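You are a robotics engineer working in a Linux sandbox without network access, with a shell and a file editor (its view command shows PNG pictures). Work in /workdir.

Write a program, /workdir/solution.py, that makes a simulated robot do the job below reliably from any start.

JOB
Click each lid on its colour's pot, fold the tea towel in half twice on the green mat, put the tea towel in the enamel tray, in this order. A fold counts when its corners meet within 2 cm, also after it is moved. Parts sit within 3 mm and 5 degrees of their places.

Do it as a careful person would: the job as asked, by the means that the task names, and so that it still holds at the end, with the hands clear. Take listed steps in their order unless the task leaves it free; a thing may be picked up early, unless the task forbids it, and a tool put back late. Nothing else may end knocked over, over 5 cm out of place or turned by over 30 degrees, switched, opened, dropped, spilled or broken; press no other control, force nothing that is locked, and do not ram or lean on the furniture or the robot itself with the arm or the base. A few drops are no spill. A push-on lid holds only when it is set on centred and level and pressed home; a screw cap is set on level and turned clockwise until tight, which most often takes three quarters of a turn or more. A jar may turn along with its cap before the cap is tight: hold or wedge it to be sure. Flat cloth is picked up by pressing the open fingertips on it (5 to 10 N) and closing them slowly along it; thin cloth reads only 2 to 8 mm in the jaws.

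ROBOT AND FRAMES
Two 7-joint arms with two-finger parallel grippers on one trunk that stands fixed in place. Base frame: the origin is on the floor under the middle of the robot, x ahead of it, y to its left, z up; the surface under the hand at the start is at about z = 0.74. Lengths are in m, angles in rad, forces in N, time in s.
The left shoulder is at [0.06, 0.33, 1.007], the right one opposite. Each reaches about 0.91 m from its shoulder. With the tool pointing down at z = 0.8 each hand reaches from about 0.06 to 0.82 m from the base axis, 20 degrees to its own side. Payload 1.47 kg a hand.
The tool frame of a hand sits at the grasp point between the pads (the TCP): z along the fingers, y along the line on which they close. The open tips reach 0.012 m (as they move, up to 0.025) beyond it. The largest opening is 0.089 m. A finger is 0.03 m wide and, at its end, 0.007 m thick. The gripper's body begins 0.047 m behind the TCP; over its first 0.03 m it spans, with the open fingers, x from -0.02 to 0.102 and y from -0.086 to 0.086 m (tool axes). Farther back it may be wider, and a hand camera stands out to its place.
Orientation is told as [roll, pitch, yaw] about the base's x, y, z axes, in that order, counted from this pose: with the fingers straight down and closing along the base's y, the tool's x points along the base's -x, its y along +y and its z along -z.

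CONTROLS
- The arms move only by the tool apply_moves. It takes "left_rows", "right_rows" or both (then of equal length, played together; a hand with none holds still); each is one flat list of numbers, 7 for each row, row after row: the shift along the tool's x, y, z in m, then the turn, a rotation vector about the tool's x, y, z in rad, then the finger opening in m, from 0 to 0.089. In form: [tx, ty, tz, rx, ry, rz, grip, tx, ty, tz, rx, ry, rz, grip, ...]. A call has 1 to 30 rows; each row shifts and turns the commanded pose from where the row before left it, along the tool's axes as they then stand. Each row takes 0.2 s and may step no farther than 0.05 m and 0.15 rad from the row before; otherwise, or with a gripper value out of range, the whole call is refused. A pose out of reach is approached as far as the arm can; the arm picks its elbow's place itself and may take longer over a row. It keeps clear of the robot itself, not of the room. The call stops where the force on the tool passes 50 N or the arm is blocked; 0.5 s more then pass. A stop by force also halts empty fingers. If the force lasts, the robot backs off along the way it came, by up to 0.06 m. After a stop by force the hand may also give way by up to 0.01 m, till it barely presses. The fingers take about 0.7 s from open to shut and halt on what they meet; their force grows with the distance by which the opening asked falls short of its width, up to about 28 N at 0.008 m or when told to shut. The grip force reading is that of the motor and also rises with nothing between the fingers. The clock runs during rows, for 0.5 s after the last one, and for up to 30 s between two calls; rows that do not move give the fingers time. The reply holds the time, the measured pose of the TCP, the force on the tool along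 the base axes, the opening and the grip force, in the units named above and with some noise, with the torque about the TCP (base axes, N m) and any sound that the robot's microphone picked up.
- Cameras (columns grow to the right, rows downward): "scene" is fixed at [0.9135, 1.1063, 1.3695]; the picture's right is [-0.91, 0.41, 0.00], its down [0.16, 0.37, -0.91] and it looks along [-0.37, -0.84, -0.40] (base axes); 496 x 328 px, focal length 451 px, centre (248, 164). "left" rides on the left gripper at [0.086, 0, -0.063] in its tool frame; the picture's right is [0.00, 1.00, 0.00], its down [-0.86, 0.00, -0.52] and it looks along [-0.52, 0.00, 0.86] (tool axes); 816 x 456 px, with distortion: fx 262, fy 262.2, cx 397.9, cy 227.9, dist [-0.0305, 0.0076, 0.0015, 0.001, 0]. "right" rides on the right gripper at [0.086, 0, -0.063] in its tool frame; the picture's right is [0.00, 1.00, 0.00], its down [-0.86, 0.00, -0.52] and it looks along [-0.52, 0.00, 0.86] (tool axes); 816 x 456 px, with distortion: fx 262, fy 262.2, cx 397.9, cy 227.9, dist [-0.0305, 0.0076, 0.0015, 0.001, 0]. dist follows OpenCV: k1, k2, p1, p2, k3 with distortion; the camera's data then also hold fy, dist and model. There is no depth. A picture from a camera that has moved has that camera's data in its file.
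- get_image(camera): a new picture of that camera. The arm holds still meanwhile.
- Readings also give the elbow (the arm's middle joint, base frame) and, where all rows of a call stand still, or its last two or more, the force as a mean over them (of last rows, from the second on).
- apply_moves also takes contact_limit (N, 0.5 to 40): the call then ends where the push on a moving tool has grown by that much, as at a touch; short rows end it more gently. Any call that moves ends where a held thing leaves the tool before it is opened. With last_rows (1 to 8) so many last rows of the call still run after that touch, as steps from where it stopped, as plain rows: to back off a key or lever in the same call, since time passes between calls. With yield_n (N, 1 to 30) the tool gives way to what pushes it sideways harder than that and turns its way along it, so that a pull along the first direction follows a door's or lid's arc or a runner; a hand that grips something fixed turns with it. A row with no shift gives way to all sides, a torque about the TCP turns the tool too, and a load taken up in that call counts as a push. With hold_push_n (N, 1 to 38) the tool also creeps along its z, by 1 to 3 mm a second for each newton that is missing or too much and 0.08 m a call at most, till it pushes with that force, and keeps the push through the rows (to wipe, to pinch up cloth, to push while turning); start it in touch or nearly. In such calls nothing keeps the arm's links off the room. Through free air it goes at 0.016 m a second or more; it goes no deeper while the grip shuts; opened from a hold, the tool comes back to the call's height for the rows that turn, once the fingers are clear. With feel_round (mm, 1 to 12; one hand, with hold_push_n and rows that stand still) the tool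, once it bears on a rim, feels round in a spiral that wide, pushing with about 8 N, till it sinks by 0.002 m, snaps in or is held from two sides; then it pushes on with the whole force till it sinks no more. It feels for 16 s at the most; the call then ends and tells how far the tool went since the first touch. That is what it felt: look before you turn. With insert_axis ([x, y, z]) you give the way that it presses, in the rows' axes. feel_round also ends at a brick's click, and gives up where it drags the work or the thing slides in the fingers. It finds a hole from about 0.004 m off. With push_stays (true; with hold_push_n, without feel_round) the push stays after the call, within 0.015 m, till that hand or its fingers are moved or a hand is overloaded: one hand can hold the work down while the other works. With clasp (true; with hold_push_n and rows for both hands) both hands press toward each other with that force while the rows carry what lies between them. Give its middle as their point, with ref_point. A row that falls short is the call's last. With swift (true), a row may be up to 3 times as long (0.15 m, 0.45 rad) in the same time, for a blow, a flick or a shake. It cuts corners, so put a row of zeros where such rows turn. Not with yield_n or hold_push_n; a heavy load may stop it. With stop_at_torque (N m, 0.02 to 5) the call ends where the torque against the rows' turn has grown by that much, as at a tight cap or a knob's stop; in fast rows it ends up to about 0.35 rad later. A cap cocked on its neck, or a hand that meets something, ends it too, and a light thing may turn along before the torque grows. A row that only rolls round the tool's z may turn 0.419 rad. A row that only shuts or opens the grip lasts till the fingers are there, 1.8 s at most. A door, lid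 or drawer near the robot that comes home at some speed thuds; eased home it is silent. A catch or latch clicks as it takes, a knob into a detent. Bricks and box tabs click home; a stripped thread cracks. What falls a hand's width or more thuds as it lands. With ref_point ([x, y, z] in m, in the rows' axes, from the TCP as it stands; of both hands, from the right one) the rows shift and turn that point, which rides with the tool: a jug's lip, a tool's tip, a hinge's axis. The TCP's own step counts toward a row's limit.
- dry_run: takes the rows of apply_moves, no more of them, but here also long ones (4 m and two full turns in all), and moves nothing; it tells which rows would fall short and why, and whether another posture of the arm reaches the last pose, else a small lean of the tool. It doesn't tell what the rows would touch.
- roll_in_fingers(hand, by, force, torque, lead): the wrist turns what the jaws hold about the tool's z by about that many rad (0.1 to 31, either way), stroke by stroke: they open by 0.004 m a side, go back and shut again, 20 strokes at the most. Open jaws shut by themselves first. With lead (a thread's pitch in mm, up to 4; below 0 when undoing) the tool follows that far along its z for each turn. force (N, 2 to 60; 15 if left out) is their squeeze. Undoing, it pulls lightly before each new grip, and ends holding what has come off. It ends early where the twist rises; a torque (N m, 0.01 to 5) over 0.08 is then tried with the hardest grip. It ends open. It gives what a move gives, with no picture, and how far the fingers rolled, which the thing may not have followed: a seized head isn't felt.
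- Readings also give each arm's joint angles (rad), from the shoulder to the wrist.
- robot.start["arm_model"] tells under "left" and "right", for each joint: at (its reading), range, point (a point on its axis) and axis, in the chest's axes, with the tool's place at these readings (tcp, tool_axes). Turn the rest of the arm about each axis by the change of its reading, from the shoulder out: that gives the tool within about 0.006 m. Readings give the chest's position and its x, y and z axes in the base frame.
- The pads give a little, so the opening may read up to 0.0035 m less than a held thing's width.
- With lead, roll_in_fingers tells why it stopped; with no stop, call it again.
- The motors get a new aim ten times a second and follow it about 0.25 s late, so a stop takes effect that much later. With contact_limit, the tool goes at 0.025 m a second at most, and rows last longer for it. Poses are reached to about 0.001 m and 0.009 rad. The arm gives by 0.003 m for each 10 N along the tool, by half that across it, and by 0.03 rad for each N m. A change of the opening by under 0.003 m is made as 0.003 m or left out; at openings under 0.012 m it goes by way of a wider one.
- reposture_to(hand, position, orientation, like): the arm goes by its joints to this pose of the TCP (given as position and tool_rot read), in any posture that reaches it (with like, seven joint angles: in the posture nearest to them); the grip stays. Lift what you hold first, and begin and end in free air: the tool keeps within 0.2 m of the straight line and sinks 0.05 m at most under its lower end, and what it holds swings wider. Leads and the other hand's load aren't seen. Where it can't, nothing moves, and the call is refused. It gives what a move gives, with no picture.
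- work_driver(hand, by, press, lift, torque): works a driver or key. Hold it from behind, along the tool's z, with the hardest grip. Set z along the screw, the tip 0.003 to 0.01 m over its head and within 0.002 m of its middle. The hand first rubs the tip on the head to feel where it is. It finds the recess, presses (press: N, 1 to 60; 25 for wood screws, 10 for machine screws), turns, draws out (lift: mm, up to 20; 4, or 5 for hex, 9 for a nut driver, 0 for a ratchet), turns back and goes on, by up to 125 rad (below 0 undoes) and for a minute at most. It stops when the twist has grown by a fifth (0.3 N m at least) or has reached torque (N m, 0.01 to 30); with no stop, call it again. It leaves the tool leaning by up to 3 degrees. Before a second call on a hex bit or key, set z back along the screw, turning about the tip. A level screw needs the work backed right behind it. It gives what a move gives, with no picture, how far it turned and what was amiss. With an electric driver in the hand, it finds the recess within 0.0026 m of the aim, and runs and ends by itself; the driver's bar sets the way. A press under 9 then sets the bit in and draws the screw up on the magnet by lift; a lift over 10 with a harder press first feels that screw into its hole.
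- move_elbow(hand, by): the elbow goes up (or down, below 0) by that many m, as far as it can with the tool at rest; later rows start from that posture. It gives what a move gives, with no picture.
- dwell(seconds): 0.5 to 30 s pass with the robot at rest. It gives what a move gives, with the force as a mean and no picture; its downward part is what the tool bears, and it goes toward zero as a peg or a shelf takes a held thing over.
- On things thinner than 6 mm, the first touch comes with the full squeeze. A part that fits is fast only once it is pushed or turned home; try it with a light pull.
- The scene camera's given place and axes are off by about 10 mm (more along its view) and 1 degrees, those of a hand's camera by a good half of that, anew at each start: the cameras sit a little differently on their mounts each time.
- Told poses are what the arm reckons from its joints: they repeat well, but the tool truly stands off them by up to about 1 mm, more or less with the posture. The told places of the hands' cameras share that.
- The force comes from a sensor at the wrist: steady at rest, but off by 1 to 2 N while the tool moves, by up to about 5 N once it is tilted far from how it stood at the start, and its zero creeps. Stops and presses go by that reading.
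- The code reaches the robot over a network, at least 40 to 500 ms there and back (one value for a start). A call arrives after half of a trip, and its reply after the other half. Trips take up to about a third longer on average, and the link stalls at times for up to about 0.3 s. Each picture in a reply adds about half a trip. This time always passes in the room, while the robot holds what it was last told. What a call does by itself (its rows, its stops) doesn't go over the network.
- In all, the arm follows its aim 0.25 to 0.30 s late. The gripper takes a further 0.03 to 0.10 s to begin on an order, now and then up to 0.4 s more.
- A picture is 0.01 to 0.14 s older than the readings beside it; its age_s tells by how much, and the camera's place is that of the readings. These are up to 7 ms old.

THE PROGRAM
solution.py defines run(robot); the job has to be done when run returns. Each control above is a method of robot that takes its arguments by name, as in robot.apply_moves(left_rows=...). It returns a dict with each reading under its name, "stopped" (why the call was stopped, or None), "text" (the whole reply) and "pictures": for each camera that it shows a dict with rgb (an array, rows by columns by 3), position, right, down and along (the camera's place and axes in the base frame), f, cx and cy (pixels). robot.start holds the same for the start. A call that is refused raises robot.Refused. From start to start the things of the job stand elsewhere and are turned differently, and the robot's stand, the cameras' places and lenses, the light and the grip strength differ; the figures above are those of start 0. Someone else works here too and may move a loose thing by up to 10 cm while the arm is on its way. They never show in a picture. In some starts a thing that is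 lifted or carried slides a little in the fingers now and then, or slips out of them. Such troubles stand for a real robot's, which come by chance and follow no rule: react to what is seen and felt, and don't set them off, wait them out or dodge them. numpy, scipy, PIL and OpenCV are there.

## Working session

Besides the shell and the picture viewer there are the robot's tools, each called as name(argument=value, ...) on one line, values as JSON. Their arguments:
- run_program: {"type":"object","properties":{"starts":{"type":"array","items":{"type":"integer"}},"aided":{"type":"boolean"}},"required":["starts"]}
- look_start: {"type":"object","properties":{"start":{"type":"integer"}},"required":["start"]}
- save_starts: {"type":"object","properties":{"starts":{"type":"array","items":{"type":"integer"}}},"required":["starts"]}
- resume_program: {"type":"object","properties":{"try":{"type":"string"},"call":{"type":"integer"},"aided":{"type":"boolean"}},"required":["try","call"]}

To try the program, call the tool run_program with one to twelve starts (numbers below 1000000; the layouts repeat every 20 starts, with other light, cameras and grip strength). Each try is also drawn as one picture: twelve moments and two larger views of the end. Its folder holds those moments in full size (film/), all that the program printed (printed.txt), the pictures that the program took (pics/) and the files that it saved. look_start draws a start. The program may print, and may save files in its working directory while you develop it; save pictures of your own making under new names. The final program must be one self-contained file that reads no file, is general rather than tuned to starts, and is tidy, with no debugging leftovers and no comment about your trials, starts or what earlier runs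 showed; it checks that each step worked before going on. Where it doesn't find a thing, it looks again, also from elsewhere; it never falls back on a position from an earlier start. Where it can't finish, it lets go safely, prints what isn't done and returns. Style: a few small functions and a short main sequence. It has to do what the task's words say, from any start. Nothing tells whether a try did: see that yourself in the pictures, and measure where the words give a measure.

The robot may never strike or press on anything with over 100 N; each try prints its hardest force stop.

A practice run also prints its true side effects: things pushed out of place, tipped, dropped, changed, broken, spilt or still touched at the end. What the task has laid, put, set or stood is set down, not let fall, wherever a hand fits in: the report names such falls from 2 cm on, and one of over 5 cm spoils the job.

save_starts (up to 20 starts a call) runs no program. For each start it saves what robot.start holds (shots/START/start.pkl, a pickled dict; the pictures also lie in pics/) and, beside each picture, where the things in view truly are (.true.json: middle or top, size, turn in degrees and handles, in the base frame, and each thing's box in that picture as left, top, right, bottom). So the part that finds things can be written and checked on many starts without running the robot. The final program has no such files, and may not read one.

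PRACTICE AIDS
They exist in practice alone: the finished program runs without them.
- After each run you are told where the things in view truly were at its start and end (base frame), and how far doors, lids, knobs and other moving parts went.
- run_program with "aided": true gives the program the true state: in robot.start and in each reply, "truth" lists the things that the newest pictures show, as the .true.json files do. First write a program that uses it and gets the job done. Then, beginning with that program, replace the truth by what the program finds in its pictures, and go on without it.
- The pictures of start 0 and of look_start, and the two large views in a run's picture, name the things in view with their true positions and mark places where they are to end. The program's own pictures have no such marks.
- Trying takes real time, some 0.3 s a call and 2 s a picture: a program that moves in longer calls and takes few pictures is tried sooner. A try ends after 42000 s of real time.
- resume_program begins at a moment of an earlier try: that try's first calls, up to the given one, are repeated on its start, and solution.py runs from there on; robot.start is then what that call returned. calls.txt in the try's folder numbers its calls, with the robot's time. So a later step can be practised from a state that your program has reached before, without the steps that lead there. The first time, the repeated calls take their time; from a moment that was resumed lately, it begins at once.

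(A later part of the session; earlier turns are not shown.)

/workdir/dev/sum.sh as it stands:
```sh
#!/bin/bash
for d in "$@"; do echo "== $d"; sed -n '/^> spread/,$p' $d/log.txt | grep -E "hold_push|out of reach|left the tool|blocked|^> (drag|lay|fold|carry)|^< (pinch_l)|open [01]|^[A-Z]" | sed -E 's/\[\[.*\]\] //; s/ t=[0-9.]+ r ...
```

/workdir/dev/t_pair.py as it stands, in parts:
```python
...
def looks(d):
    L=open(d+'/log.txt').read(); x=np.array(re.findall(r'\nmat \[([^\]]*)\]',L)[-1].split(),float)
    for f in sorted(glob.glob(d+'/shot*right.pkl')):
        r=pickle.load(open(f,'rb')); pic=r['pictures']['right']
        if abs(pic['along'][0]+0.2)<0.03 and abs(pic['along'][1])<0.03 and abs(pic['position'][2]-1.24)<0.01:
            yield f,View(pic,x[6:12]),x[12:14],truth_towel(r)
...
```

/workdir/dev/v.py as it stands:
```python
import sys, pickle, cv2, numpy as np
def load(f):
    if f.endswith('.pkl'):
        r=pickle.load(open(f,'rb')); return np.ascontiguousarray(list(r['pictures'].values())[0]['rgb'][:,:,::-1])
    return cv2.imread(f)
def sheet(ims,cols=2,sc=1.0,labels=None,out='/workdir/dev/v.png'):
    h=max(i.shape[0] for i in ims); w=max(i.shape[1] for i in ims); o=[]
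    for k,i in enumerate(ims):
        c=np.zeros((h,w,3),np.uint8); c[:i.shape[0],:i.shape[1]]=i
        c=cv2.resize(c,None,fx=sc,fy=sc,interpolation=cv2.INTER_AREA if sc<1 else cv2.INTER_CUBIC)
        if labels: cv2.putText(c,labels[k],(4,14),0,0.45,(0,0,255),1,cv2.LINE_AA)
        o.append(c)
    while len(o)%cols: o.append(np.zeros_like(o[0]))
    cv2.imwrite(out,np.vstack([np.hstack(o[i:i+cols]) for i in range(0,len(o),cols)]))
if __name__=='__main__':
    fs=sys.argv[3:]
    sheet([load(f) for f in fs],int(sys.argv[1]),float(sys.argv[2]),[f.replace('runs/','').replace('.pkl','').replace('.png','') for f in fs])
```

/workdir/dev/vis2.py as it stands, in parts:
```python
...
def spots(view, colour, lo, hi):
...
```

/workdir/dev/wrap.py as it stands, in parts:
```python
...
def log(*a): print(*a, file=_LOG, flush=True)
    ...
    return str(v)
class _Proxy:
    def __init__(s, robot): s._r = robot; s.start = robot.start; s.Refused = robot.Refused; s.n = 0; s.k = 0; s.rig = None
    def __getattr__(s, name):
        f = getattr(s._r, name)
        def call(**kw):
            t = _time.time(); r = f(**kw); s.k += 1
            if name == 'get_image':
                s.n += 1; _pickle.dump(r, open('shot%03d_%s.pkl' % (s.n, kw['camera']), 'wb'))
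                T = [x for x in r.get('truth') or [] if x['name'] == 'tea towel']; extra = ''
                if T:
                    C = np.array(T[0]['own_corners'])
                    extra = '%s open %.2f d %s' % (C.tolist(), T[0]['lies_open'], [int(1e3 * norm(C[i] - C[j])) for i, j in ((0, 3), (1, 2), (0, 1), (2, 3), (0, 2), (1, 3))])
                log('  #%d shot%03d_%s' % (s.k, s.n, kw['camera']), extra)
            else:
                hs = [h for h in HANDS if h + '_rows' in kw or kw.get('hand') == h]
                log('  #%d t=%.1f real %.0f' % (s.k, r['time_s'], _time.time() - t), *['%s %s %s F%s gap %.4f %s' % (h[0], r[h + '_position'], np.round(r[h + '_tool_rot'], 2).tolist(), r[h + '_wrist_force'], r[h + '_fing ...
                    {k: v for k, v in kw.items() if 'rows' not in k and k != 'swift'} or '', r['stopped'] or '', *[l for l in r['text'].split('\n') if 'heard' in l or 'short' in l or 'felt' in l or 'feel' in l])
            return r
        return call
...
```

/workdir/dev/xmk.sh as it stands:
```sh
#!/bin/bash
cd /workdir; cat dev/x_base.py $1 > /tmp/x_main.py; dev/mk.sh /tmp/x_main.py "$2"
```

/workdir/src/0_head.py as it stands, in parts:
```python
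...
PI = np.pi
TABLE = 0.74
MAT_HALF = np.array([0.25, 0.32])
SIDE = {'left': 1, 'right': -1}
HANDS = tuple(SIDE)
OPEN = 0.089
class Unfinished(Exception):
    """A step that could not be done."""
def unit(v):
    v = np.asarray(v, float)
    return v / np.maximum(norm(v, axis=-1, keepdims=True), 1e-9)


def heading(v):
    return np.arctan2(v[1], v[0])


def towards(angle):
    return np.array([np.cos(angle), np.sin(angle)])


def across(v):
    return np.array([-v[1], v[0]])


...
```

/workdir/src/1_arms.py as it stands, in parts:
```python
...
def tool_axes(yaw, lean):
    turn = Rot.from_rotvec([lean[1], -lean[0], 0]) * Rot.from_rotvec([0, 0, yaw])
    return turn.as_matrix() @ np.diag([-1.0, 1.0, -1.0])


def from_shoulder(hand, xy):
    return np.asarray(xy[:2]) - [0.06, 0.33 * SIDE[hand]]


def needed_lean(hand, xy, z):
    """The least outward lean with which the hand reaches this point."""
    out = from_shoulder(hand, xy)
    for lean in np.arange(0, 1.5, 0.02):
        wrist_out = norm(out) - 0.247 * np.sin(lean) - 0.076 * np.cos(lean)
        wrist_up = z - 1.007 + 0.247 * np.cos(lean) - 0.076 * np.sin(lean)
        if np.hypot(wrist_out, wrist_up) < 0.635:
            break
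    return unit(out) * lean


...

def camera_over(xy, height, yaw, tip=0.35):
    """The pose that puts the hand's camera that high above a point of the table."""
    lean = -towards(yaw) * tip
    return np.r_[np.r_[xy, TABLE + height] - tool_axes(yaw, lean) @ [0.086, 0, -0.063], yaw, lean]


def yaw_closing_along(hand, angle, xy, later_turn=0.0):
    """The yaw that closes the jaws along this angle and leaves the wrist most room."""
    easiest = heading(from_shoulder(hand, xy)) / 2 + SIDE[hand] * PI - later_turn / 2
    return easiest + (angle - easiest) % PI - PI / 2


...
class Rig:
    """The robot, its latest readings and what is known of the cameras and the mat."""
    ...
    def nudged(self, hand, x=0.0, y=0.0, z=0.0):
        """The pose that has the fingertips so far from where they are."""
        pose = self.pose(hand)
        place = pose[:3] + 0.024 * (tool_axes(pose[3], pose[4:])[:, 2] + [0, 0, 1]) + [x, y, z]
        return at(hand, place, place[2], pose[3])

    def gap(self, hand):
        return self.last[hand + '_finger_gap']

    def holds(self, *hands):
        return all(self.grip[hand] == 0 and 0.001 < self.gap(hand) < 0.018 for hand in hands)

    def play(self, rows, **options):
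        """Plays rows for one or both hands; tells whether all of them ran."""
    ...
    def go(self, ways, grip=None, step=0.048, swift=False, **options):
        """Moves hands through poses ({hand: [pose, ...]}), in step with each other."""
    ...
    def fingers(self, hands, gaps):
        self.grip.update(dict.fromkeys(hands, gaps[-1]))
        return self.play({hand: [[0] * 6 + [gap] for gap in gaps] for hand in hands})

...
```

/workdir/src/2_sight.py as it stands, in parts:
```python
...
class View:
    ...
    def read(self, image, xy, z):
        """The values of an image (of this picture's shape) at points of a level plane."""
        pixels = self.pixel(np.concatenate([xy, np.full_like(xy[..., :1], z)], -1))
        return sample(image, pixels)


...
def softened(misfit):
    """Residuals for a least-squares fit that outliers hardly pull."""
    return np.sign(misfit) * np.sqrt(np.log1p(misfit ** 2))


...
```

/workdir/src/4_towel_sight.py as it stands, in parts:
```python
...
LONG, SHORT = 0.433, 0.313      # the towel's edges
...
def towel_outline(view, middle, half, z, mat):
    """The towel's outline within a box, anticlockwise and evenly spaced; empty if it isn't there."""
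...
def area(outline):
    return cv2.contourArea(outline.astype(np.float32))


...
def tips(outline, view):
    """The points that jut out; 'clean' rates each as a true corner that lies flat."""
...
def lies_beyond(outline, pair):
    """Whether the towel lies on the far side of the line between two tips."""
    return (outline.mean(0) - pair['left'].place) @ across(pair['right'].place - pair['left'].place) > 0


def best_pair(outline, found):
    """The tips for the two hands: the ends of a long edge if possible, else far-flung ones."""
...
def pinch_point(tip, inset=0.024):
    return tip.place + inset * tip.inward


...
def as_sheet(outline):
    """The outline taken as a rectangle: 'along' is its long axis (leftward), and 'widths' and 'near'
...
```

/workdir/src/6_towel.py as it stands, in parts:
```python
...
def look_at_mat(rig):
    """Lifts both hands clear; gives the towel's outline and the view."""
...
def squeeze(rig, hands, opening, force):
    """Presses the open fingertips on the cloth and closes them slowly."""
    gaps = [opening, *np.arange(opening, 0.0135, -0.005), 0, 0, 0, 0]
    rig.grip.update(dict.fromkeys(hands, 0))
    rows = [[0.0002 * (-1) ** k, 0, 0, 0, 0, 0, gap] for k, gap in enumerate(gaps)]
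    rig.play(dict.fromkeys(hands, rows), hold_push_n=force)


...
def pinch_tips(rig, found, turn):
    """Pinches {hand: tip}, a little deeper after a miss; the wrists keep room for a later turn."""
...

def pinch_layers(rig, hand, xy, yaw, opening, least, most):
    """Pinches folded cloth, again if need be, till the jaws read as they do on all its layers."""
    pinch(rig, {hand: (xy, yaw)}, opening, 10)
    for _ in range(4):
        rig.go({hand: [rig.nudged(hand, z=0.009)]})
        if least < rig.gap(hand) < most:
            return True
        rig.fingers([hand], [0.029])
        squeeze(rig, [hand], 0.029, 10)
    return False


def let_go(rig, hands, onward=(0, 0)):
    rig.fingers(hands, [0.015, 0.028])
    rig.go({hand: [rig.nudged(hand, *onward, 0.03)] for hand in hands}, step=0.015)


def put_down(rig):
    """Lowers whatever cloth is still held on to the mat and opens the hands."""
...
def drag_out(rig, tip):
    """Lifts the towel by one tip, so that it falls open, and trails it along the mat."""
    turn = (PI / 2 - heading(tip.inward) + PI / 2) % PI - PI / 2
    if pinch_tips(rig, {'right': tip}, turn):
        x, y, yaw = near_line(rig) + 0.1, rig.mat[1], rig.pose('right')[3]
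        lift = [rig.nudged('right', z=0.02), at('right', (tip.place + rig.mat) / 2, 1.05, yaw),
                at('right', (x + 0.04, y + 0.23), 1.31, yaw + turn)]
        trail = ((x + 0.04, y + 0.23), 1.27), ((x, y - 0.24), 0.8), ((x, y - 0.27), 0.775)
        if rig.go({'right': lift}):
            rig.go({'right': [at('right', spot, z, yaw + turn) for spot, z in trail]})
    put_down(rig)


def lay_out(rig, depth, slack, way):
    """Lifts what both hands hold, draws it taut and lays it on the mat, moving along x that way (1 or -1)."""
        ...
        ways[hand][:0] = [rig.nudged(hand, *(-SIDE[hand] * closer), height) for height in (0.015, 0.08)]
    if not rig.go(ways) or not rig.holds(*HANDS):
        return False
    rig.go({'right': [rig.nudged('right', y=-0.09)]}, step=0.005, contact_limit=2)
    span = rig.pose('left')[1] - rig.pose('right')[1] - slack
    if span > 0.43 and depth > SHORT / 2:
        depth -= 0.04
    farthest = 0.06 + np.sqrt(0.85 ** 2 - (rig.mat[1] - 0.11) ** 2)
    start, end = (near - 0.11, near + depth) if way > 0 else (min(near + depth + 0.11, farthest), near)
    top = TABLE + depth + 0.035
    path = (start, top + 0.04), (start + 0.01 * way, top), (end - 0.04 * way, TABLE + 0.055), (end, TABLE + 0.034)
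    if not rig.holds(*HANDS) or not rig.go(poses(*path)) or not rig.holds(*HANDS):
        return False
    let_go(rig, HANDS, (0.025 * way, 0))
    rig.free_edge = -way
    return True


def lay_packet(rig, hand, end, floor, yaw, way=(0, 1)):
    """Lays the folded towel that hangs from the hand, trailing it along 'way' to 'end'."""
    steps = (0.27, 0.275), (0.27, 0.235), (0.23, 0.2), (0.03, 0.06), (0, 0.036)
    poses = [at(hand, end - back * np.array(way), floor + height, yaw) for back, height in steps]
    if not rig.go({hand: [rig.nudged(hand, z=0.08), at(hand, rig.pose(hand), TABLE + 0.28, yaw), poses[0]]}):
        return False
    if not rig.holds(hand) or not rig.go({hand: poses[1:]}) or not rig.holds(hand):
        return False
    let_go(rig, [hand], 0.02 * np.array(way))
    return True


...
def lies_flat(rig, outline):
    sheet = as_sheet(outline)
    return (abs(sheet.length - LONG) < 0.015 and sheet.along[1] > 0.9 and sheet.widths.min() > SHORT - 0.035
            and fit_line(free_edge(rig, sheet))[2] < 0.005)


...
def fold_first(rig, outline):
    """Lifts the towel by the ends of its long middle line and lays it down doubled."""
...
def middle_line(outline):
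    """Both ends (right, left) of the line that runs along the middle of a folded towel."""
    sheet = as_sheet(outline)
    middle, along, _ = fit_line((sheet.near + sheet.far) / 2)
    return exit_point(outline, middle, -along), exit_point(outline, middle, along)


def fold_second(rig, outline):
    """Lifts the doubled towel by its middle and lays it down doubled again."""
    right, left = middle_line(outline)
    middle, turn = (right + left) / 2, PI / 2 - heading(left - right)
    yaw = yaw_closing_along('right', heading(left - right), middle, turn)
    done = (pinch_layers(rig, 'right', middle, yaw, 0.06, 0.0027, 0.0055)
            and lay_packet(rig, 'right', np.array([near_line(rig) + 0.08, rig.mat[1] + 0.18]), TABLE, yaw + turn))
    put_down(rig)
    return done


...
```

View /workdir/dev/v.png

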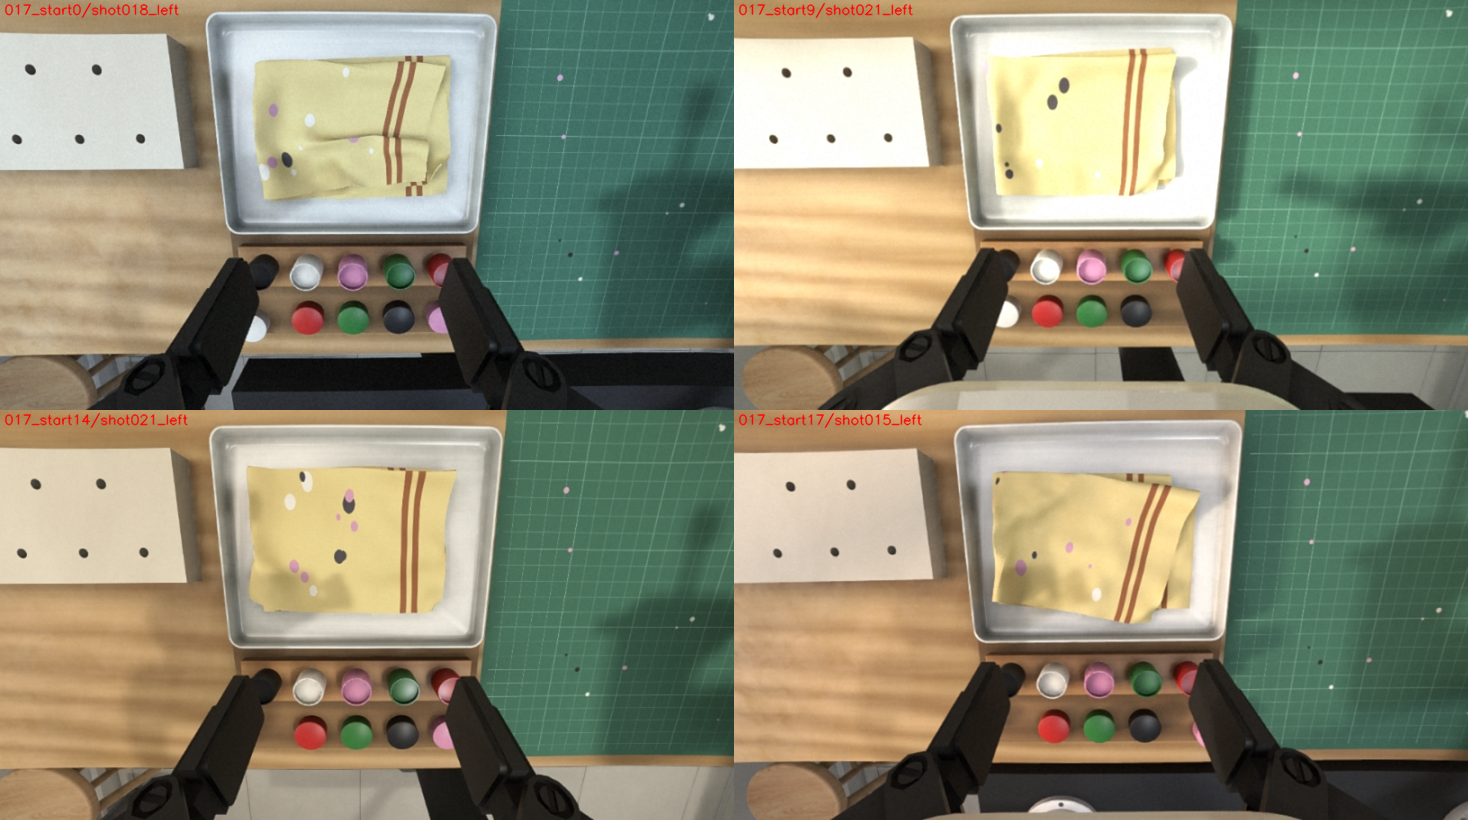

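```bash
cd /workdir; cp -r src dev/src_017; python3 - <<'EOF'
import re
p='src/1_arms.py'; s=open(p).read()
a=s.index('def needed_lean'); b=s.index('def camera_over')
s=s[:a]+'''def needed_lean(hand, xy, z, way=None):
    """The least lean, outward or else along the line 'way', with which the hand reaches this point."""
    out = from_shoulder(hand, xy)
    way = unit(out) if way is None or abs(way @ unit(out)) < 0.4 else way * np.sign(way @ out)
    for lean in np.arange(0, 1.5, 0.02):
        axis = np.r_[way * np.sin(lean), -np.cos(lean)]
        wrist = np.r_[out, z - 1.007] - 0.247 * axis
        if np.hypot(norm(np.cross(wrist, axis)) - 0.076, wrist @ axis) < 0.635:
            break
    return way * lean


def at(hand, xy, z, yaw, lean=None):
    """The pose whose fingertips stand where those of an upright tool at (xy, z) would."""
    lean = needed_lean(hand, xy, z) if lean is None else lean
    return np.r_[np.r_[xy[:2], z] - 0.024 * (tool_axes(yaw, lean)[:, 2] + [0, 0, 1]), yaw, lean]


def touching(hand, xy, z, yaw, onward=(0, 0)):
    """Like 'at', but with both fingertips level and their lowest edges on the spot, even farther onward."""
    lean = needed_lean(hand, xy + onward, z, towards(yaw))
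    edge = 0.015 * lean / max(norm(lean), 0.1)
    return at(hand, xy + edge, z + 0.015 * np.sin(norm(lean)), yaw, lean)


'''+s[b:]
open(p,'w').write(s)

p='src/4_towel_sight.py'; s=open(p).read()
s=s.rstrip('\n')+'''


def sheet_corners(outline):
    """The corners of a spread towel as {(hand, edge): (tip, inward, shortfall)}; edge is -1 near, 1 far.
    The shortfall is how far the tip stays inside the rectangle that the towel's edges mark."""
    def misfit(x):
        local = (outline - x[:2]) @ np.c_[across(towards(x[2])), towards(x[2])]
        return softened((abs(local) - [SHORT / 2, LONG / 2]).max(1) / 0.002)

    sheet = as_sheet(outline)
    x = least_squares(misfit, np.r_[sheet.middle, heading(sheet.along)], x_scale=0.003).x
    found = {}
    for hand in HANDS:
        for edge in (-1, 1):
            sideways, forward = SIDE[hand] * towards(x[2]), -edge * across(towards(x[2]))
            outward = unit(sideways + forward)
            beyond = (outline - x[:2] - sideways * LONG / 2 - forward * SHORT / 2) @ outward
            found[hand, edge] = outline[beyond > beyond.max() - 0.002].mean(0), -outward, -beyond.max()
    return found


'''
open(p,'w').write(s)

p='src/6_towel.py'; s=open(p).read()
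def swap(name,new):
    global s
    a=s.index('def %s('%name); m=re.search(r'\n\n\n',s[a:]); b=a+m.end() if m else len(s)
    s=s[:a]+new.strip('\n')+'\n\n\n'+s[b:]
swap('pinch','''
def widen(rig, outward, opening, force=6):
    """Presses the fingertips on the cloth and parts them: one stays, one strokes it {hand: outward}."""
    rows = {}
    for hand, way in outward.items():
        pose = rig.pose(hand)
        gaps = np.r_[[rig.grip[hand]] * 3, np.linspace(max(rig.grip[hand] + 0.005, 0.014), opening, 10), opening]
        path = np.c_[np.outer(gaps / 2, way), -0.0115 * (gaps / 0.085) ** 3] @ tool_axes(pose[3], pose[4:])
        path[1::2, 0] += 0.0002
        rows[hand] = np.c_[np.diff(path, axis=0), np.zeros((len(gaps) - 1, 3)), gaps[1:]]
    rig.grip.update(dict.fromkeys(outward, opening))
    rig.play(rows, hold_push_n=force)
    rig.go({hand: [rig.pose(hand) + [0, 0, 0.04, 0, 0, 0]] for hand in outward})


def come_down(rig, poses, opening):
    rig.go({hand: [at(hand, pose, pose[2] + 0.06, pose[3])] for hand, pose in poses.items()}, grip=opening, swift=True)
    rig.go({hand: [pose] for hand, pose in poses.items()}, step=0.03)


def pinch(rig, spots, opening=0.045, force=7):
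    """Pinches up the cloth at {hand: (xy, yaw)}; tells whether every hand got some."""
    come_down(rig, {hand: touching(hand, xy, TABLE + 0.03, yaw) for hand, (xy, yaw) in spots.items()}, opening)
    squeeze(rig, spots, opening, force)
    return rig.holds(*spots)


def smooth(rig, corners):
    """Pulls the creases out of corners {hand: (tip, inward, _)}, then strokes their tips flat."""
    outward = {hand: -inward for hand, (_, inward, _) in corners.items()}
    for inset, opening, tilt in ((0.028, 0.045, 0), (0.04, 0.014, 0.035)):
        poses = {}
        for hand, (tip, inward, _) in corners.items():
            yaw = yaw_closing_along(hand, heading(inward), tip)
            poses[hand] = touching(hand, tip + inset * inward, TABLE + 0.029, yaw, -0.035 * inward)
            poses[hand][4:] -= tilt * inward
        come_down(rig, poses, opening)
        widen(rig, outward, 0.085)
''')
swap('pinch_layers','''
def pinch_middle(rig, xy, yaw):
    """Pinches up both layers of the doubled towel; a ridge that jams the jaws is spread out again."""
    pinch(rig, {'right': (xy, yaw)}, 0.062, 10)
    if 0.0027 < rig.gap('right') < 0.0095:
        return True
    widen(rig, {'right': np.zeros(2)}, 0.075)
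    return False
''')
s=s.replace('''    start, end = (near - 0.11, near + depth) if way > 0 else (min(near + depth + 0.11, farthest), near)''','''    start, end = (near - 0.11, near + depth) if way > 0 else (min(near + depth + 0.135, farthest), near + 0.025)''')
s=s.replace('''    let_go(rig, HANDS, (0.025 * way, 0))
''','''    if way > 0:
        let_go(rig, HANDS, (0.025, 0))
    else:
        widen(rig, {hand: across(towards(yaw[hand])) * np.sign(np.sin(yaw[hand])) for hand in HANDS}, 0.055)
''')
swap('lay_packet','''
def trail(rig, hand, path):
    """Moves what the hand holds through [(xy, height, yaw), ...]; tells whether it is still held."""
    return rig.go({hand: [at(hand, xy, TABLE + height, yaw) for xy, height, yaw in path]}) and rig.holds(hand)
''')
swap('spread','''
def smoothed(rig, outline):
    """Smooths the corners of the spread towel; gives its outline once they all lie square, else None."""
    due = sheet_corners(outline)
    for _ in range(3):
        for edge in (-1, 1):
            corners = {hand: due[hand, edge] for hand in HANDS if (hand, edge) in due}
            if corners:
                smooth(rig, corners)
        outline, _ = look_at_mat(rig)
        if not len(outline) or not lies_flat(rig, outline):
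            return None
        due = {key: corner for key, corner in sheet_corners(outline).items() if corner[2] > 0.009}
        if not due:
            return outline
    return None


def spread(rig, tangled):
    """Spreads the towel on the mat and gives its outline; a tangled one is first shaken out."""
    pair, turn_over = None, False
    for _ in range(12):
        outline, view = look_at_mat(rig)
        if not len(outline):
            continue
        if lies_flat(rig, outline) and not turn_over:
            outline, turn_over = smoothed(rig, outline), True
            if outline is not None:
                return outline
            continue
        found = tips(outline, view)
        pair = None if tangled or pair and area(outline) < 0.05 else best_pair(outline, found)
        if pair:
            neat = area(outline) > 0.095 and lies_beyond(outline, pair) and not turn_over
            if pinch_tips(rig, pair, PI / 2 - heading(pair['left'].place - pair['right'].place)):
                lay_out(rig, SHORT - 0.03, 0.01, -1 if neat else 1)
            put_down(rig)
        else:
            drag_out(rig, max(found, key=lambda tip: tip.clean + 2 * norm(tip.place - outline.mean(0))
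                              - 20 * max(norm(from_shoulder('right', pinch_point(tip))) - 0.71, 0)))
        tangled = turn_over = False
    raise Unfinished('the towel could not be spread out')
''')
swap('fold_second','''
def fold_second(rig, outline, tray):
    """Lifts the doubled towel by its middle and lays it down doubled again, heading for the tray."""
    right, left = middle_line(outline)
    middle, turn = (right + left) / 2, PI / 2 - heading(left - right)
    yaw = yaw_closing_along('right', heading(left - right), middle, turn)
    if not pinch_middle(rig, middle, yaw):
        return None
    end = np.array([min(tray[0] - 0.01, 0.72), np.clip(0.04, rig.mat[1] + 0.2, rig.mat[1] + 0.28)])
    landing = (0.39, 0.25), (0.37, 0.232), (0.24, 0.185), (0.03, 0.055), (0, 0.034)
    path = [(middle, 0.1, yaw), (middle, 0.26, yaw)] + [(end - [0, back], height, yaw + turn) for back, height in landing]
    if not trail(rig, 'right', path):
        put_down(rig)
        return None
    let_go(rig, ['right'])
    return end
''')
swap('carry','''
def carry(rig, fold, tray):
    """Takes the folded towel by its fold and draws it into the tray."""
    come_down(rig, {'left': touching('left', fold, TABLE + 0.033, PI)}, 0.05)
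    rig.fingers(['left'], [0.04, 0.03, 0.02, 0.013, 0, 0])
    if not rig.holds('left') and not pinch(rig, {'left': (fold - [0, 0.003], PI)}, 0.055, 10):
        return False
    steps = (-0.16, 0.1), (0.04, 0.1), (0.085, 0.065), (0.11, 0.047)
    if not trail(rig, 'left', [(fold + [0, 0.01], 0.06, PI)] + [(tray + [0, y], height, PI) for y, height in steps]):
        return False
    let_go(rig, ['left'])
    return True
''')
s=s.replace("trail = ((x","path = ((x").replace("for spot, z in trail]","for spot, z in path]")
open(p,'w').write(s)
EOF
cat > dev/x_base.py <<'EOF'
import re as _re, os as _os
def boot(robot, rundir):
    L = open('/workdir/runs/%s/log.txt' % rundir).read(); x = np.array(_re.findall(r'\nmat \[([^\]]*)\]', L)[-1].split(), float)
    rig = Rig(robot); rig.mount = {'left': x[:6], 'right': x[6:12]}; rig.mat = x[12:14]
    for h in HANDS: rig.grip[h] = 0 if rig.gap(h) < 0.013 else rig.gap(h)
    return rig
EOF
python3 - <<'EOF'
p='/workdir/dev/wrap.py'; s=open(p).read()
s=s.replace("""if 'heard' in l or 'short' in l or 'felt' in l or 'feel' in l])""","""if 'heard' in l or 'short' in l or 'felt' in l or 'feel' in l], _towel(r))""")
s=s.replace("class _Proxy:","""def _towel(r):
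    T = [x for x in r.get('truth') or [] if x['name'] == 'tea towel']
    if not T: return ''
    C = np.array(T[0]['own_corners'])
    return 'D%s Z%s' % ([int(1e3 * norm(C[i] - C[j])) for i, j in ((0, 3), (1, 2), (0, 1), (2, 3), (0, 2), (1, 3))], [int(round(1e3 * (z - 0.74))) for z in C[:, 2]])
class _Proxy:""")
open(p,'w').write(s)
EOF
cat > dev/x1.py <<'EOF'
def run(robot):
    rig = boot(robot, '017_start17'); rig.free_edge = 1
    outline, view = look_at_mat(rig)
    outline = smoothed(rig, outline)
    fold_first(rig, outline)
    outline, view = look_at_mat(rig)
    tray = rig.mat + [0.05, 0.49]
    fold = fold_second(rig, outline, tray)
    outline, view = look_at_mat(rig)
    carry(rig, fold, tray)
    rig.go({'left': [rig.nudged('left', z=0.1), camera_over(tray - [0.03, 0], 0.3, PI)]}, grip=OPEN, swift=True); rig.view('left')
EOF
dev/xmk.sh dev/x1.py "smooth sheet_corners fold_first fold_second carry"; grep -n "np.sign(np.sin" src/6_towel.py
cat > /tmp/t.py <<'EOF'
import sys; sys.path.insert(0,'dev')
from t_pair import *
for d,n in ((0,15),(1,14),(9,18),(14,18),(17,12)):
    for f,v,mat,T in looks('runs/017_start%d'%d):
        if 'shot%03d'%n in f:
            o=towel_outline(v,mat,MAT_HALF+0.1,0.743,mat); C=np.array(T['own_corners'])
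            for k,(t,i,sf) in sheet_corners(o).items():
                j=np.argmin(norm(C[:,:2]-t,axis=1)); print(d,k,j,'short %.1f'%(sf*1e3),'true beyond apparent %.1f side %.1f z %d'%(1e3*(t-C[j,:2])@i,1e3*(t-C[j,:2])@across(i),1e3*(C[j,2]-.74)), touching(k[0],t+0.028*i,0.769,yaw_closing_along(k[0],heading(i),t),-0.035*i).round(3))
EOF
python3 /tmp/t.py
```

```text
143:        widen(rig, {hand: across(towards(yaw[hand])) * np.sign(np.sin(yaw[hand])) for hand in HANDS}, 0.055)
0 ('left', -1) 1 short 15.1 true beyond apparent -6.0 side 3.9 z 20 [ 0.364 -0.012  0.769  3.948  0.    -0.   ]
0 ('left', 1) 2 short 9.8 true beyond apparent 2.8 side -0.9 z 1 [ 0.62  -0.004  0.769  2.377  0.    -0.   ]
0 ('right', -1) 0 short 11.0 true beyond apparent 2.7 side -0.9 z 2 [ 0.371 -0.388  0.769 -3.906  0.    -0.   ]
0 ('right', 1) 3 short 18.4 true beyond apparent -16.3 side -1.9 z 1 [ 0.618 -0.378  0.769 -2.335  0.     0.   ]
1 ('left', -1) 3 short 7.4 true beyond apparent -6.6 side 2.1 z 14 [ 3.640e-01 -3.000e-03  7.690e-01  3.957e+00  0.000e+00 -0.000e+00]
1 ('left', 1) 0 short 4.3 true beyond apparent -1.4 side 0.5 z 11 [ 0.623  0.003  0.769  2.386  0.    -0.   ]
1 ('right', -1) 2 short -7.8 true beyond apparent -14.6 side -15.4 z 10 [ 0.37  -0.409  0.769 -3.897  0.    -0.   ]
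1 ('right', 1) 1 short 14.1 true beyond apparent -14.1 side 3.9 z 1 [ 0.621 -0.384  0.769 -2.326  0.     0.   ]
9 ('left', -1) 2 short 14.4 true beyond apparent 2.2 side -6.1 z 1 [ 0.355 -0.12   0.769  3.984  0.    -0.   ]
9 ('left', 1) 1 short 8.9 true beyond apparent -4.0 side -3.1 z 18 [ 0.608 -0.097  0.769  2.413  0.    -0.   ]
9 ('right', -1) 3 short 10.3 true beyond apparent -2.2 side 0.1 z 1 [ 0.369 -0.489  0.769 -3.87   0.    -0.   ]
9 ('right', 1) 0 short 3.2 true beyond apparent 1.3 side 1.0 z 6 [ 0.635 -0.485  0.769 -2.299  0.     0.   ]
14 ('left', -1) 3 short 25.1 true beyond apparent -3.5 side -2.2 z 10 [ 0.524  0.034  0.769  3.942  0.    -0.   ]
14 ('left', 1) 0 short 1.1 true beyond apparent 0.6 side -0.7 z 11 [ 0.781  0.052  0.773  2.371  0.244 -0.237]
14 ('right', -1) 2 short 6.8 true beyond apparent -5.2 side -6.6 z 1 [ 0.523 -0.341  0.769 -3.912  0.    -0.   ]
14 ('right', 1) 1 short 19.5 true beyond apparent 1.6 side 2.5 z 1 [ 0.777 -0.316  0.771 -2.341  0.111  0.115]
17 ('left', -1) 0 short 4.6 true beyond apparent -2.2 side 0.9 z 8 [ 0.367 -0.009  0.769  3.918  0.    -0.   ]
17 ('left', 1) 3 short 6.7 true beyond apparent 3.8 side -2.8 z 1 [ 0.63  -0.012  0.769  2.347  0.    -0.   ]
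17 ('right', -1) 1 short 17.1 true beyond apparent 4.5 side 5.0 z 1 [ 0.367 -0.381  0.769 -3.936  0.    -0.   ]
17 ('right', 1) 2 short 3.7 true beyond apparent 7.7 side 0.7 z 2 [ 0.626 -0.401  0.769 -2.365  0.     0.   ]
```

resume_program(try="017_start17", call=42, aided=true)

```text
start 17: the program crashed; ended at 195 s after 37 calls; force stops 0; side effects: none; picture: runs/021_start17/film.png
truly, at the start (base frame, m): pot lid middle [0.257, 0.208, 0.757], turned -90.0 degrees; pot lid middle [0.261, 0.44, 0.754], turned -105.0 degrees; pot lid middle [0.247, 0.117, 0.757], turned 129.0 degrees; pot lid middle [0.257, 0.27, 0.757], turned -90.0 degrees; pot lid middle [0.257, 0.332, 0.757], turned -90.0 degrees; tea towel middle [0.331, -0.399, 0.759], its own corners [[0.323, -0.362, 0.741], [0.451, -0.472, 0.743], [0.372, -0.424, 0.793], [0.21, -0.346, 0.741]], 25% lying open; green mat top [0.45, -0.22, 0.74], turned 90.0 degrees; enamel tray top [0.5, 0.27, 0.753], turned -90.0 degrees; drying rack middle [0.53, 0.615, 0.754], turned -90.0 degrees; enamel tray middle [0.5, 0.27, 0.761], turned -90.0 degrees
truly, at the end (base frame, m): pot lid middle [0.257, 0.208, 0.757], turned -90.0 degrees; pot lid middle [0.261, 0.44, 0.754], turned -105.0 degrees; pot lid middle [0.247, 0.117, 0.757], turned 129.0 degrees; pot lid middle [0.257, 0.27, 0.757], turned -90.0 degrees; pot lid middle [0.257, 0.332, 0.757], turned -90.0 degrees; tea towel middle [0.453, -0.203, 0.743], its own corners [[0.375, 0.013, 0.743], [0.383, -0.413, 0.742], [0.389, -0.422, 0.741], [0.379, 0.01, 0.741]], 51% lying open; green mat top [0.45, -0.22, 0.74], turned 90.0 degrees; enamel tray top [0.5, 0.27, 0.753], turned -90.0 degrees; finger paint set middle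 [0.335, 0.27, 0.769], turned -90.0 degrees; finger paint board middle [0.425, 0.27, 0.744], turned -90.0 degrees; enamel tray middle [0.5, 0.27, 0.761], turned -90.0 degrees
Traceback (most recent call last):
  File "solution.py", line 760, in run
    try: _run(_Proxy(robot))
         ~~~~^^^^^^^^^^^^^^^
  File "solution.py", line 708, in run
    carry(rig, fold, tray)
    ~~~~~^^^^^^^^^^^^^^^^^
  File "solution.py", line 752, in g
    r = f(*a, **kw)
  File "solution.py", line 682, in carry
    come_down(rig, {'left': touching('left', fold, TABLE + 0.033, PI)}, 0.05)
                            ~~~~~~~~^^^^^^^^^^^^^^^^^^^^^^^^^^^^^^^^^
  File "solution.py", line 75, in touching
    lean = needed_lean(hand, xy + onward, z, towards(yaw))
                             ~~~^~~~~~~~
TypeError: unsupported operand type(s) for +: 'NoneType' and 'tuple'
```

```bash
cd /workdir; d=$(ls -d runs/* | tail -1); sed -E 's/ real [0-9]+//; s/stopped in row.*D\[/STOP D[/' $d/log.txt | cut -c1-420; python3 dev/v.py 2 0.9 $d/shot00[2-9]*.pkl
```

```text
  #1 t=104.5 l [0.3479, 0.2839, 1.0194] [-0.0, -0.0, -3.14] F[0.1, 0.0, 0.2] gap 0.0883 0.0 r [0.4013, -0.2167, 1.1503] [-0.0, 0.35, 3.14] F[0.4, -0.4, -1.1] gap 0.0888 0.0   D[307, 305, 416, 434, 530, 516] Z[8, 1, 2, 1]
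  #2 shot001_right [[0.348, 0.009, 0.748], [0.347, -0.407, 0.741], [0.652, -0.426, 0.742], [0.655, 0.008, 0.741]] open 1.00 d [307, 305, 416, 434, 530, 516]
> sheet_corners <(751, 2)>
< sheet_corners {('left', -1): ([0.347, 0.0104], [0.7016, -0.7125], 0.0050), ('left', 1): ([0.6507, 0.0073], [-0.7125, -0.7016], 0.0070), ('right', -1): ([0.3457, -0.4005], [0.7125, 0.7016], 0.0158), ('right', 1): ([0.6464, -0.4211], [-0.7016, 0.7125], 0.0037)}
> smooth {left: ([0.347, 0.0104], [0.7016, -0.7125], 0.0050), right: ([0.3457, -0.4005], [0.7125, 0.7016], 0.0158)}
  #3 t=108.0 l [0.3666, -0.0096, 0.8289] [-0.0, 0.0, -2.36] F[-0.1, -0.2, 0.1] gap 0.0449 0.1 r [0.3679, -0.3814, 0.8306] [-0.0, 0.0, 2.35] F[0.5, -0.3, 0.0] gap 0.0451 0.0   D[307, 305, 416, 434, 530, 516] Z[8, 1, 2, 1]
  #4 t=110.4 l [0.3666, -0.0093, 0.7686] [0.0, 0.0, -2.37] F[0.1, -0.3, 0.3] gap 0.0449 0.0 r [0.3655, -0.38, 0.769] [0.0, 0.0, 2.34] F[0.2, -0.1, 0.0] gap 0.0451 0.0   D[308, 305, 417, 434, 532, 516] Z[3, 1, 2, 1]
  #5 t=113.9 l [0.3544, 0.0037, 0.7544] [0.01, 0.0, -2.37] F[0.6, -1.3, 4.9] gap 0.0856 2.3 r [0.3527, -0.3937, 0.7542] [-0.01, 0.0, 2.35] F[0.5, 1.1, 5.6] gap 0.0859 2.5 {'hold_push_n': 6}  D[315, 314, 428, 434, 539, 527] Z[1, 1, 2, 1]
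  #6 t=115.1 l [0.3526, 0.005, 0.7906] [-0.0, 0.0, -2.37] F[-0.1, 0.1, 0.1] gap 0.0848 0.0 r [0.3514, -0.3937, 0.7923] [-0.0, 0.0, 2.35] F[0.4, 0.1, 0.2] gap 0.0852 0.0   D[315, 315, 429, 434, 539, 529] Z[1, 1, 2, 1]
  #7 t=116.9 l [0.3759, -0.0187, 0.8301] [0.0, -0.0, -2.37] F[0.1, 0.1, 0.1] gap 0.0137 0.0 r [0.3745, -0.3723, 0.8293] [-0.0, -0.0, 2.35] F[0.4, -0.2, 0.1] gap 0.0137 0.2   D[315, 315, 429, 434, 539, 529] Z[1, 1, 2, 1]
  #8 t=118.7 l [0.3751, -0.0173, 0.7687] [-0.03, -0.0, -2.36] F[0.2, -0.2, 0.2] gap 0.0137 0.1 r [0.3743, -0.3724, 0.7685] [0.04, 0.0, 2.35] F[0.3, 0.0, 0.1] gap 0.0137 0.1   D[315, 315, 429, 434, 539, 529] Z[1, 1, 2, 1]
  #9 t=122.3 l [0.3512, 0.0069, 0.7554] [-0.02, 0.0, -2.36] F[0.7, -1.1, 4.7] gap 0.0864 2.9 r [0.3502, -0.3979, 0.756] [0.03, 0.0, 2.35] F[1.0, 0.9, 4.4] gap 0.0859 2.3 {'hold_push_n': 6}  D[313, 314, 428, 434, 536, 529] Z[1, 1, 2, 1]
  #10 t=123.6 l [0.3502, 0.0076, 0.7919] [-0.03, 0.0, -2.36] F[0.1, -0.2, 0.1] gap 0.0852 0.0 r [0.3492, -0.3968, 0.7936] [0.04, -0.0, 2.35] F[0.4, -0.3, -0.2] gap 0.0852 0.1   D[314, 315, 430, 434, 539, 529] Z[1, 1, 2, 1]
< smooth None
> smooth {left: ([0.6507, 0.0073], [-0.7125, -0.7016], 0.0070), right: ([0.6464, -0.4211], [-0.7016, 0.7125], 0.0037)}
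  #11 t=126.0 l [0.6306, -0.0113, 0.8283] [0.0, -0.0, 2.35] F[0.1, -0.2, -0.1] gap 0.0451 0.1 r [0.6269, -0.4019, 0.8292] [0.0, -0.0, -2.37] F[0.4, -0.1, -0.2] gap 0.0451 0.0   D[314, 315, 430, 434, 539, 529] Z[1, 1, 2, 1]
  #12 t=127.7 l [0.6311, -0.0127, 0.7693] [0.0, 0.0, 2.35] F[0.1, 0.2, -0.1] gap 0.0451 0.2 r [0.6269, -0.4011, 0.7692] [-0.0, 0.0, -2.37] F[0.0, -0.2, 0.0] gap 0.0451 0.1   D[314, 315, 430, 434, 539, 529] Z[1, 1, 2, 1]
  #13 t=131.3 l [0.6456, -0.0013, 0.7538] [0.01, 0.0, 2.35] F[-1.5, -0.2, 6.3] gap 0.0859 3.1 r [0.6413, -0.4146, 0.7541] [-0.01, 0.0, -2.36] F[-1.4, 0.9, 6.1] gap 0.0859 3.5 {'hold_push_n': 6}  D[315, 315, 433, 436, 540, 533] Z[1, 1, 2, 1]
  #14 t=133.2 l [0.6445, 0.0011, 0.7878] [0.0, 0.0, 2.35] F[0.1, -0.1, 0.0] gap 0.0852 0.1 r [0.6406, -0.4146, 0.79] [-0.0, 0.0, -2.36] F[-0.1, 0.1, -0.3] gap 0.0848 0.1   D[315, 315, 433, 437, 540, 534] Z[1, 1, 2, 1]
  #15 t=135.7 l [0.6224, -0.0206, 0.8303] [-0.0, 0.0, 2.35] F[0.1, -0.1, -0.1] gap 0.0137 0.0 r [0.6185, -0.3928, 0.8296] [0.0, -0.01, -2.36] F[0.1, 0.0, -0.1] gap 0.0144 0.1   D[315, 315, 433, 437, 540, 534] Z[1, 1, 2, 1]
  #16 t=137.3 l [0.6229, -0.0211, 0.769] [-0.03, 0.0, 2.35] F[0.1, -0.3, 0.2] gap 0.0137 0.2 r [0.6185, -0.3928, 0.7689] [0.04, 0.0, -2.37] F[0.0, 0.3, 0.1] gap 0.0144 0.1   D[315, 315, 433, 437, 540, 534] Z[1, 1, 2, 1]
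  #17 t=141.0 l [0.6479, 0.0018, 0.7557] [-0.02, 0.0, 2.35] F[-1.1, -0.6, 6.2] gap 0.0864 2.8 r [0.6443, -0.4166, 0.756] [0.03, 0.0, -2.37] F[-1.1, 1.2, 5.4] gap 0.0859 2.8 {'hold_push_n': 6}  D[313, 314, 433, 434, 539, 530] Z[1, 1, 2, 1]
  #18 t=142.9 l [0.6475, 0.0028, 0.7905] [-0.03, 0.0, 2.35] F[0.2, -0.3, 0.0] gap 0.0852 0.0 r [0.6434, -0.417, 0.7917] [0.04, 0.0, -2.37] F[-0.1, 0.0, -0.3] gap 0.0848 0.1   D[314, 314, 433, 436, 539, 532] Z[1, 1, 2, 1]
< smooth None
  #19 t=146.0 l [0.3477, 0.2846, 1.0203] [0.0, 0.0, 3.14] F[0.1, -0.2, 0.1] gap 0.0888 0.1 r [0.4009, -0.2177, 1.1529] [-0.0, 0.35, 3.14] F[-0.4, 0.0, -0.6] gap 0.0888 0.0   D[314, 314, 433, 436, 539, 532] Z[1, 1, 2, 1]
  #20 shot002_right [[0.344, 0.017, 0.741], [0.338, -0.416, 0.741], [0.652, -0.426, 0.742], [0.658, 0.01, 0.741]] open 1.00 d [314, 314, 433, 436, 539, 532]
> sheet_corners <(759, 2)>
< sheet_corners {('left', -1): ([0.3464, 0.0157], [0.6977, -0.7164], 0.0012), ('left', 1): ([0.6526, 0.0108], [-0.7164, -0.6977], 0.0051), ('right', -1): ([0.3395, -0.4083], [0.7164, 0.6977], 0.0043), ('right', 1): ([0.6465, -0.419], [-0.6977, 0.7164], 0.0042)}
> fold_first <(759, 2)>
  #21 t=149.8 l [0.4983, -0.0069, 0.8289] [0.0, -0.0, 1.57] F[0.2, -0.1, -0.2] gap 0.0449 0.0 r [0.4972, -0.3953, 0.8301] [0.0, 0.0, 1.57] F[0.2, -0.1, -0.2] gap 0.0451 0.0   D[314, 314, 433, 436, 539, 532] Z[1, 1, 2, 1]
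  #22 t=152.1 l [0.4973, -0.007, 0.7703] [0.0, -0.0, 1.57] F[0.2, -0.2, 0.2] gap 0.0449 0.1 r [0.498, -0.395, 0.7699] [0.0, 0.0, 1.57] F[0.1, -0.2, -0.2] gap 0.0451 0.0   D[314, 314, 433, 436, 539, 532] Z[1, 1, 2, 1]
  #23 t=160.7 l [0.4991, -0.0087, 0.7662] [-0.0, -0.0, 1.57] F[0.2, -0.7, 6.2] gap 0.0048 3.1 r [0.4984, -0.3951, 0.7658] [-0.0, 0.0, 1.57] F[-1.6, -0.5, 6.7] gap 0.0024 28.0 {'hold_push_n': 7}  D[280, 278, 435, 438, 523, 513] Z[1, 1, 2, 1]
  #24 t=163.2 l [0.4188, -0.0083, 0.9726] [0.0, 0.0, 1.57] F[0.2, -0.3, -0.3] gap 0.0024 27.6 r [0.4195, -0.3845, 0.9738] [0.0, -0.0, 1.57] F[0.4, 0.0, -0.4] gap 0.0024 27.5   D[7, 15, 432, 432, 437, 428] Z[67, 68, 68, 67]
  #25 t=165.5 r [0.4194, -0.4046, 0.9725] [0.0, -0.0, 1.57] F[0.2, 1.4, -0.3] gap 0.0024 27.9 {'contact_limit': 2} STOP D[16, 12, 433, 435, 438, 431] Z[67, 66, 65, 65]
  #26 t=168.9 l [0.5163, -0.0021, 0.774] [0.0, 0.0, 1.57] F[-0.2, -0.4, 1.0] gap 0.0024 27.5 r [0.5168, -0.3915, 0.7746] [0.0, 0.0, 1.57] F[-0.3, 0.0, 0.4] gap 0.0024 28.3   D[6, 8, 436, 438, 442, 432] Z[3, 1, 1, 1]
  #27 t=170.6 l [0.5167, -0.0008, 0.7735] [0.0, 0.0, 1.57] F[0.3, -0.2, 0.0] gap 0.0283 0.0 r [0.517, -0.392, 0.775] [0.0, -0.0, 1.57] F[-0.1, -0.1, -0.1] gap 0.0283 0.0   D[6, 8, 436, 438, 442, 432] Z[3, 1, 1, 1]
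  #28 t=172.2 l [0.5415, -0.0015, 0.8035] [-0.0, -0.0, 1.57] F[0.1, -0.3, 0.0] gap 0.0283 0.0 r [0.5414, -0.3911, 0.8055] [0.0, -0.0, 1.57] F[0.1, -0.3, -0.2] gap 0.0283 0.0   D[6, 8, 436, 438, 442, 432] Z[3, 1, 1, 1]
< fold_first True
  #29 t=175.3 l [0.3475, 0.2835, 1.019] [0.0, 0.0, -3.14] F[0.3, 0.0, 0.0] gap 0.0888 0.1 r [0.4006, -0.2171, 1.149] [0.0, 0.35, -3.14] F[-0.4, -0.1, -0.6] gap 0.0888 0.0   D[6, 8, 436, 438, 442, 432] Z[3, 1, 1, 1]
  #30 shot003_right [[0.374, 0.021, 0.743], [0.376, -0.415, 0.741], [0.382, -0.421, 0.741], [0.379, 0.017, 0.741]] open 0.51 d [6, 8, 436, 438, 442, 432]
> fold_second <(598, 2)>, [0.4982, 0.2733]
  #31 t=178.8 r [0.451, -0.1952, 0.8302] [0.0, 0.0, -3.14] F[-0.1, 0.0, 0.1] gap 0.0619 0.1   D[6, 8, 436, 438, 442, 432] Z[3, 1, 1, 1]
  #32 t=180.3 r [0.4499, -0.1958, 0.7701] [-0.0, -0.0, -3.13] F[-0.1, 0.1, -0.1] gap 0.0619 0.1   D[6, 8, 436, 438, 442, 432] Z[3, 1, 1, 1]
  #33 t=186.3 r [0.4532, -0.1943, 0.7669] [-0.01, 0.0, -3.13] F[-0.1, 1.7, 9.0] gap 0.0112 27.9 {'hold_push_n': 10}  D[6, 10, 390, 395, 399, 386] Z[3, 2, 1, 1]
  #34 t=190.7 r [0.4511, -0.196, 0.7589] [-0.0, 0.0, -3.13] F[-1.6, -0.8, 6.6] gap 0.0751 1.5 {'hold_push_n': 6}  D[5, 10, 426, 432, 435, 423] Z[3, 2, 1, 1]
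  #35 t=192.0 r [0.4507, -0.1964, 0.7964] [-0.01, 0.0, -3.13] F[-0.1, 0.0, 0.2] gap 0.0744 0.1   D[5, 10, 426, 432, 435, 423] Z[3, 2, 1, 1]
< fold_second None
  #36 t=194.1 l [0.3488, 0.2833, 1.0195] [0.0, -0.01, -3.14] F[0.4, -0.1, -0.2] gap 0.0888 0.1 r [0.4013, -0.2148, 1.1514] [0.0, 0.35, 3.14] F[-0.5, -0.2, -0.7] gap 0.0883 0.0   D[5, 10, 426, 432, 435, 423] Z[3, 2, 1, 1]
  #37 shot004_right [[0.375, 0.013, 0.743], [0.383, -0.413, 0.742], [0.389, -0.422, 0.741], [0.379, 0.01, 0.741]] open 0.51 d [5, 10, 426, 432, 435, 423]
> carry None, [0.4982, 0.2733]
Traceback (most recent call last):
  File "solution.py", line 760, in run
    try: _run(_Proxy(robot))
         ~~~~^^^^^^^^^^^^^^^
  File "solution.py", line 708, in run
    carry(rig, fold, tray)
    ~~~~~^^^^^^^^^^^^^^^^^
  File "solution.py", line 752, in g
    r = f(*a, **kw)
  File "solution.py", line 682, in carry
    come_down(rig, {'left': touching('left', fold, TABLE + 0.033, PI)}, 0.05)
                            ~~~~~~~~^^^^^^^^^^^^^^^^^^^^^^^^^^^^^^^^^
  File "solution.py", line 75, in touching
    lean = needed_lean(hand, xy + onward, z, towards(yaw))
                             ~~~^~~~~~~~
TypeError: unsupported operand type(s) for +: 'NoneType' and 'tuple'
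```

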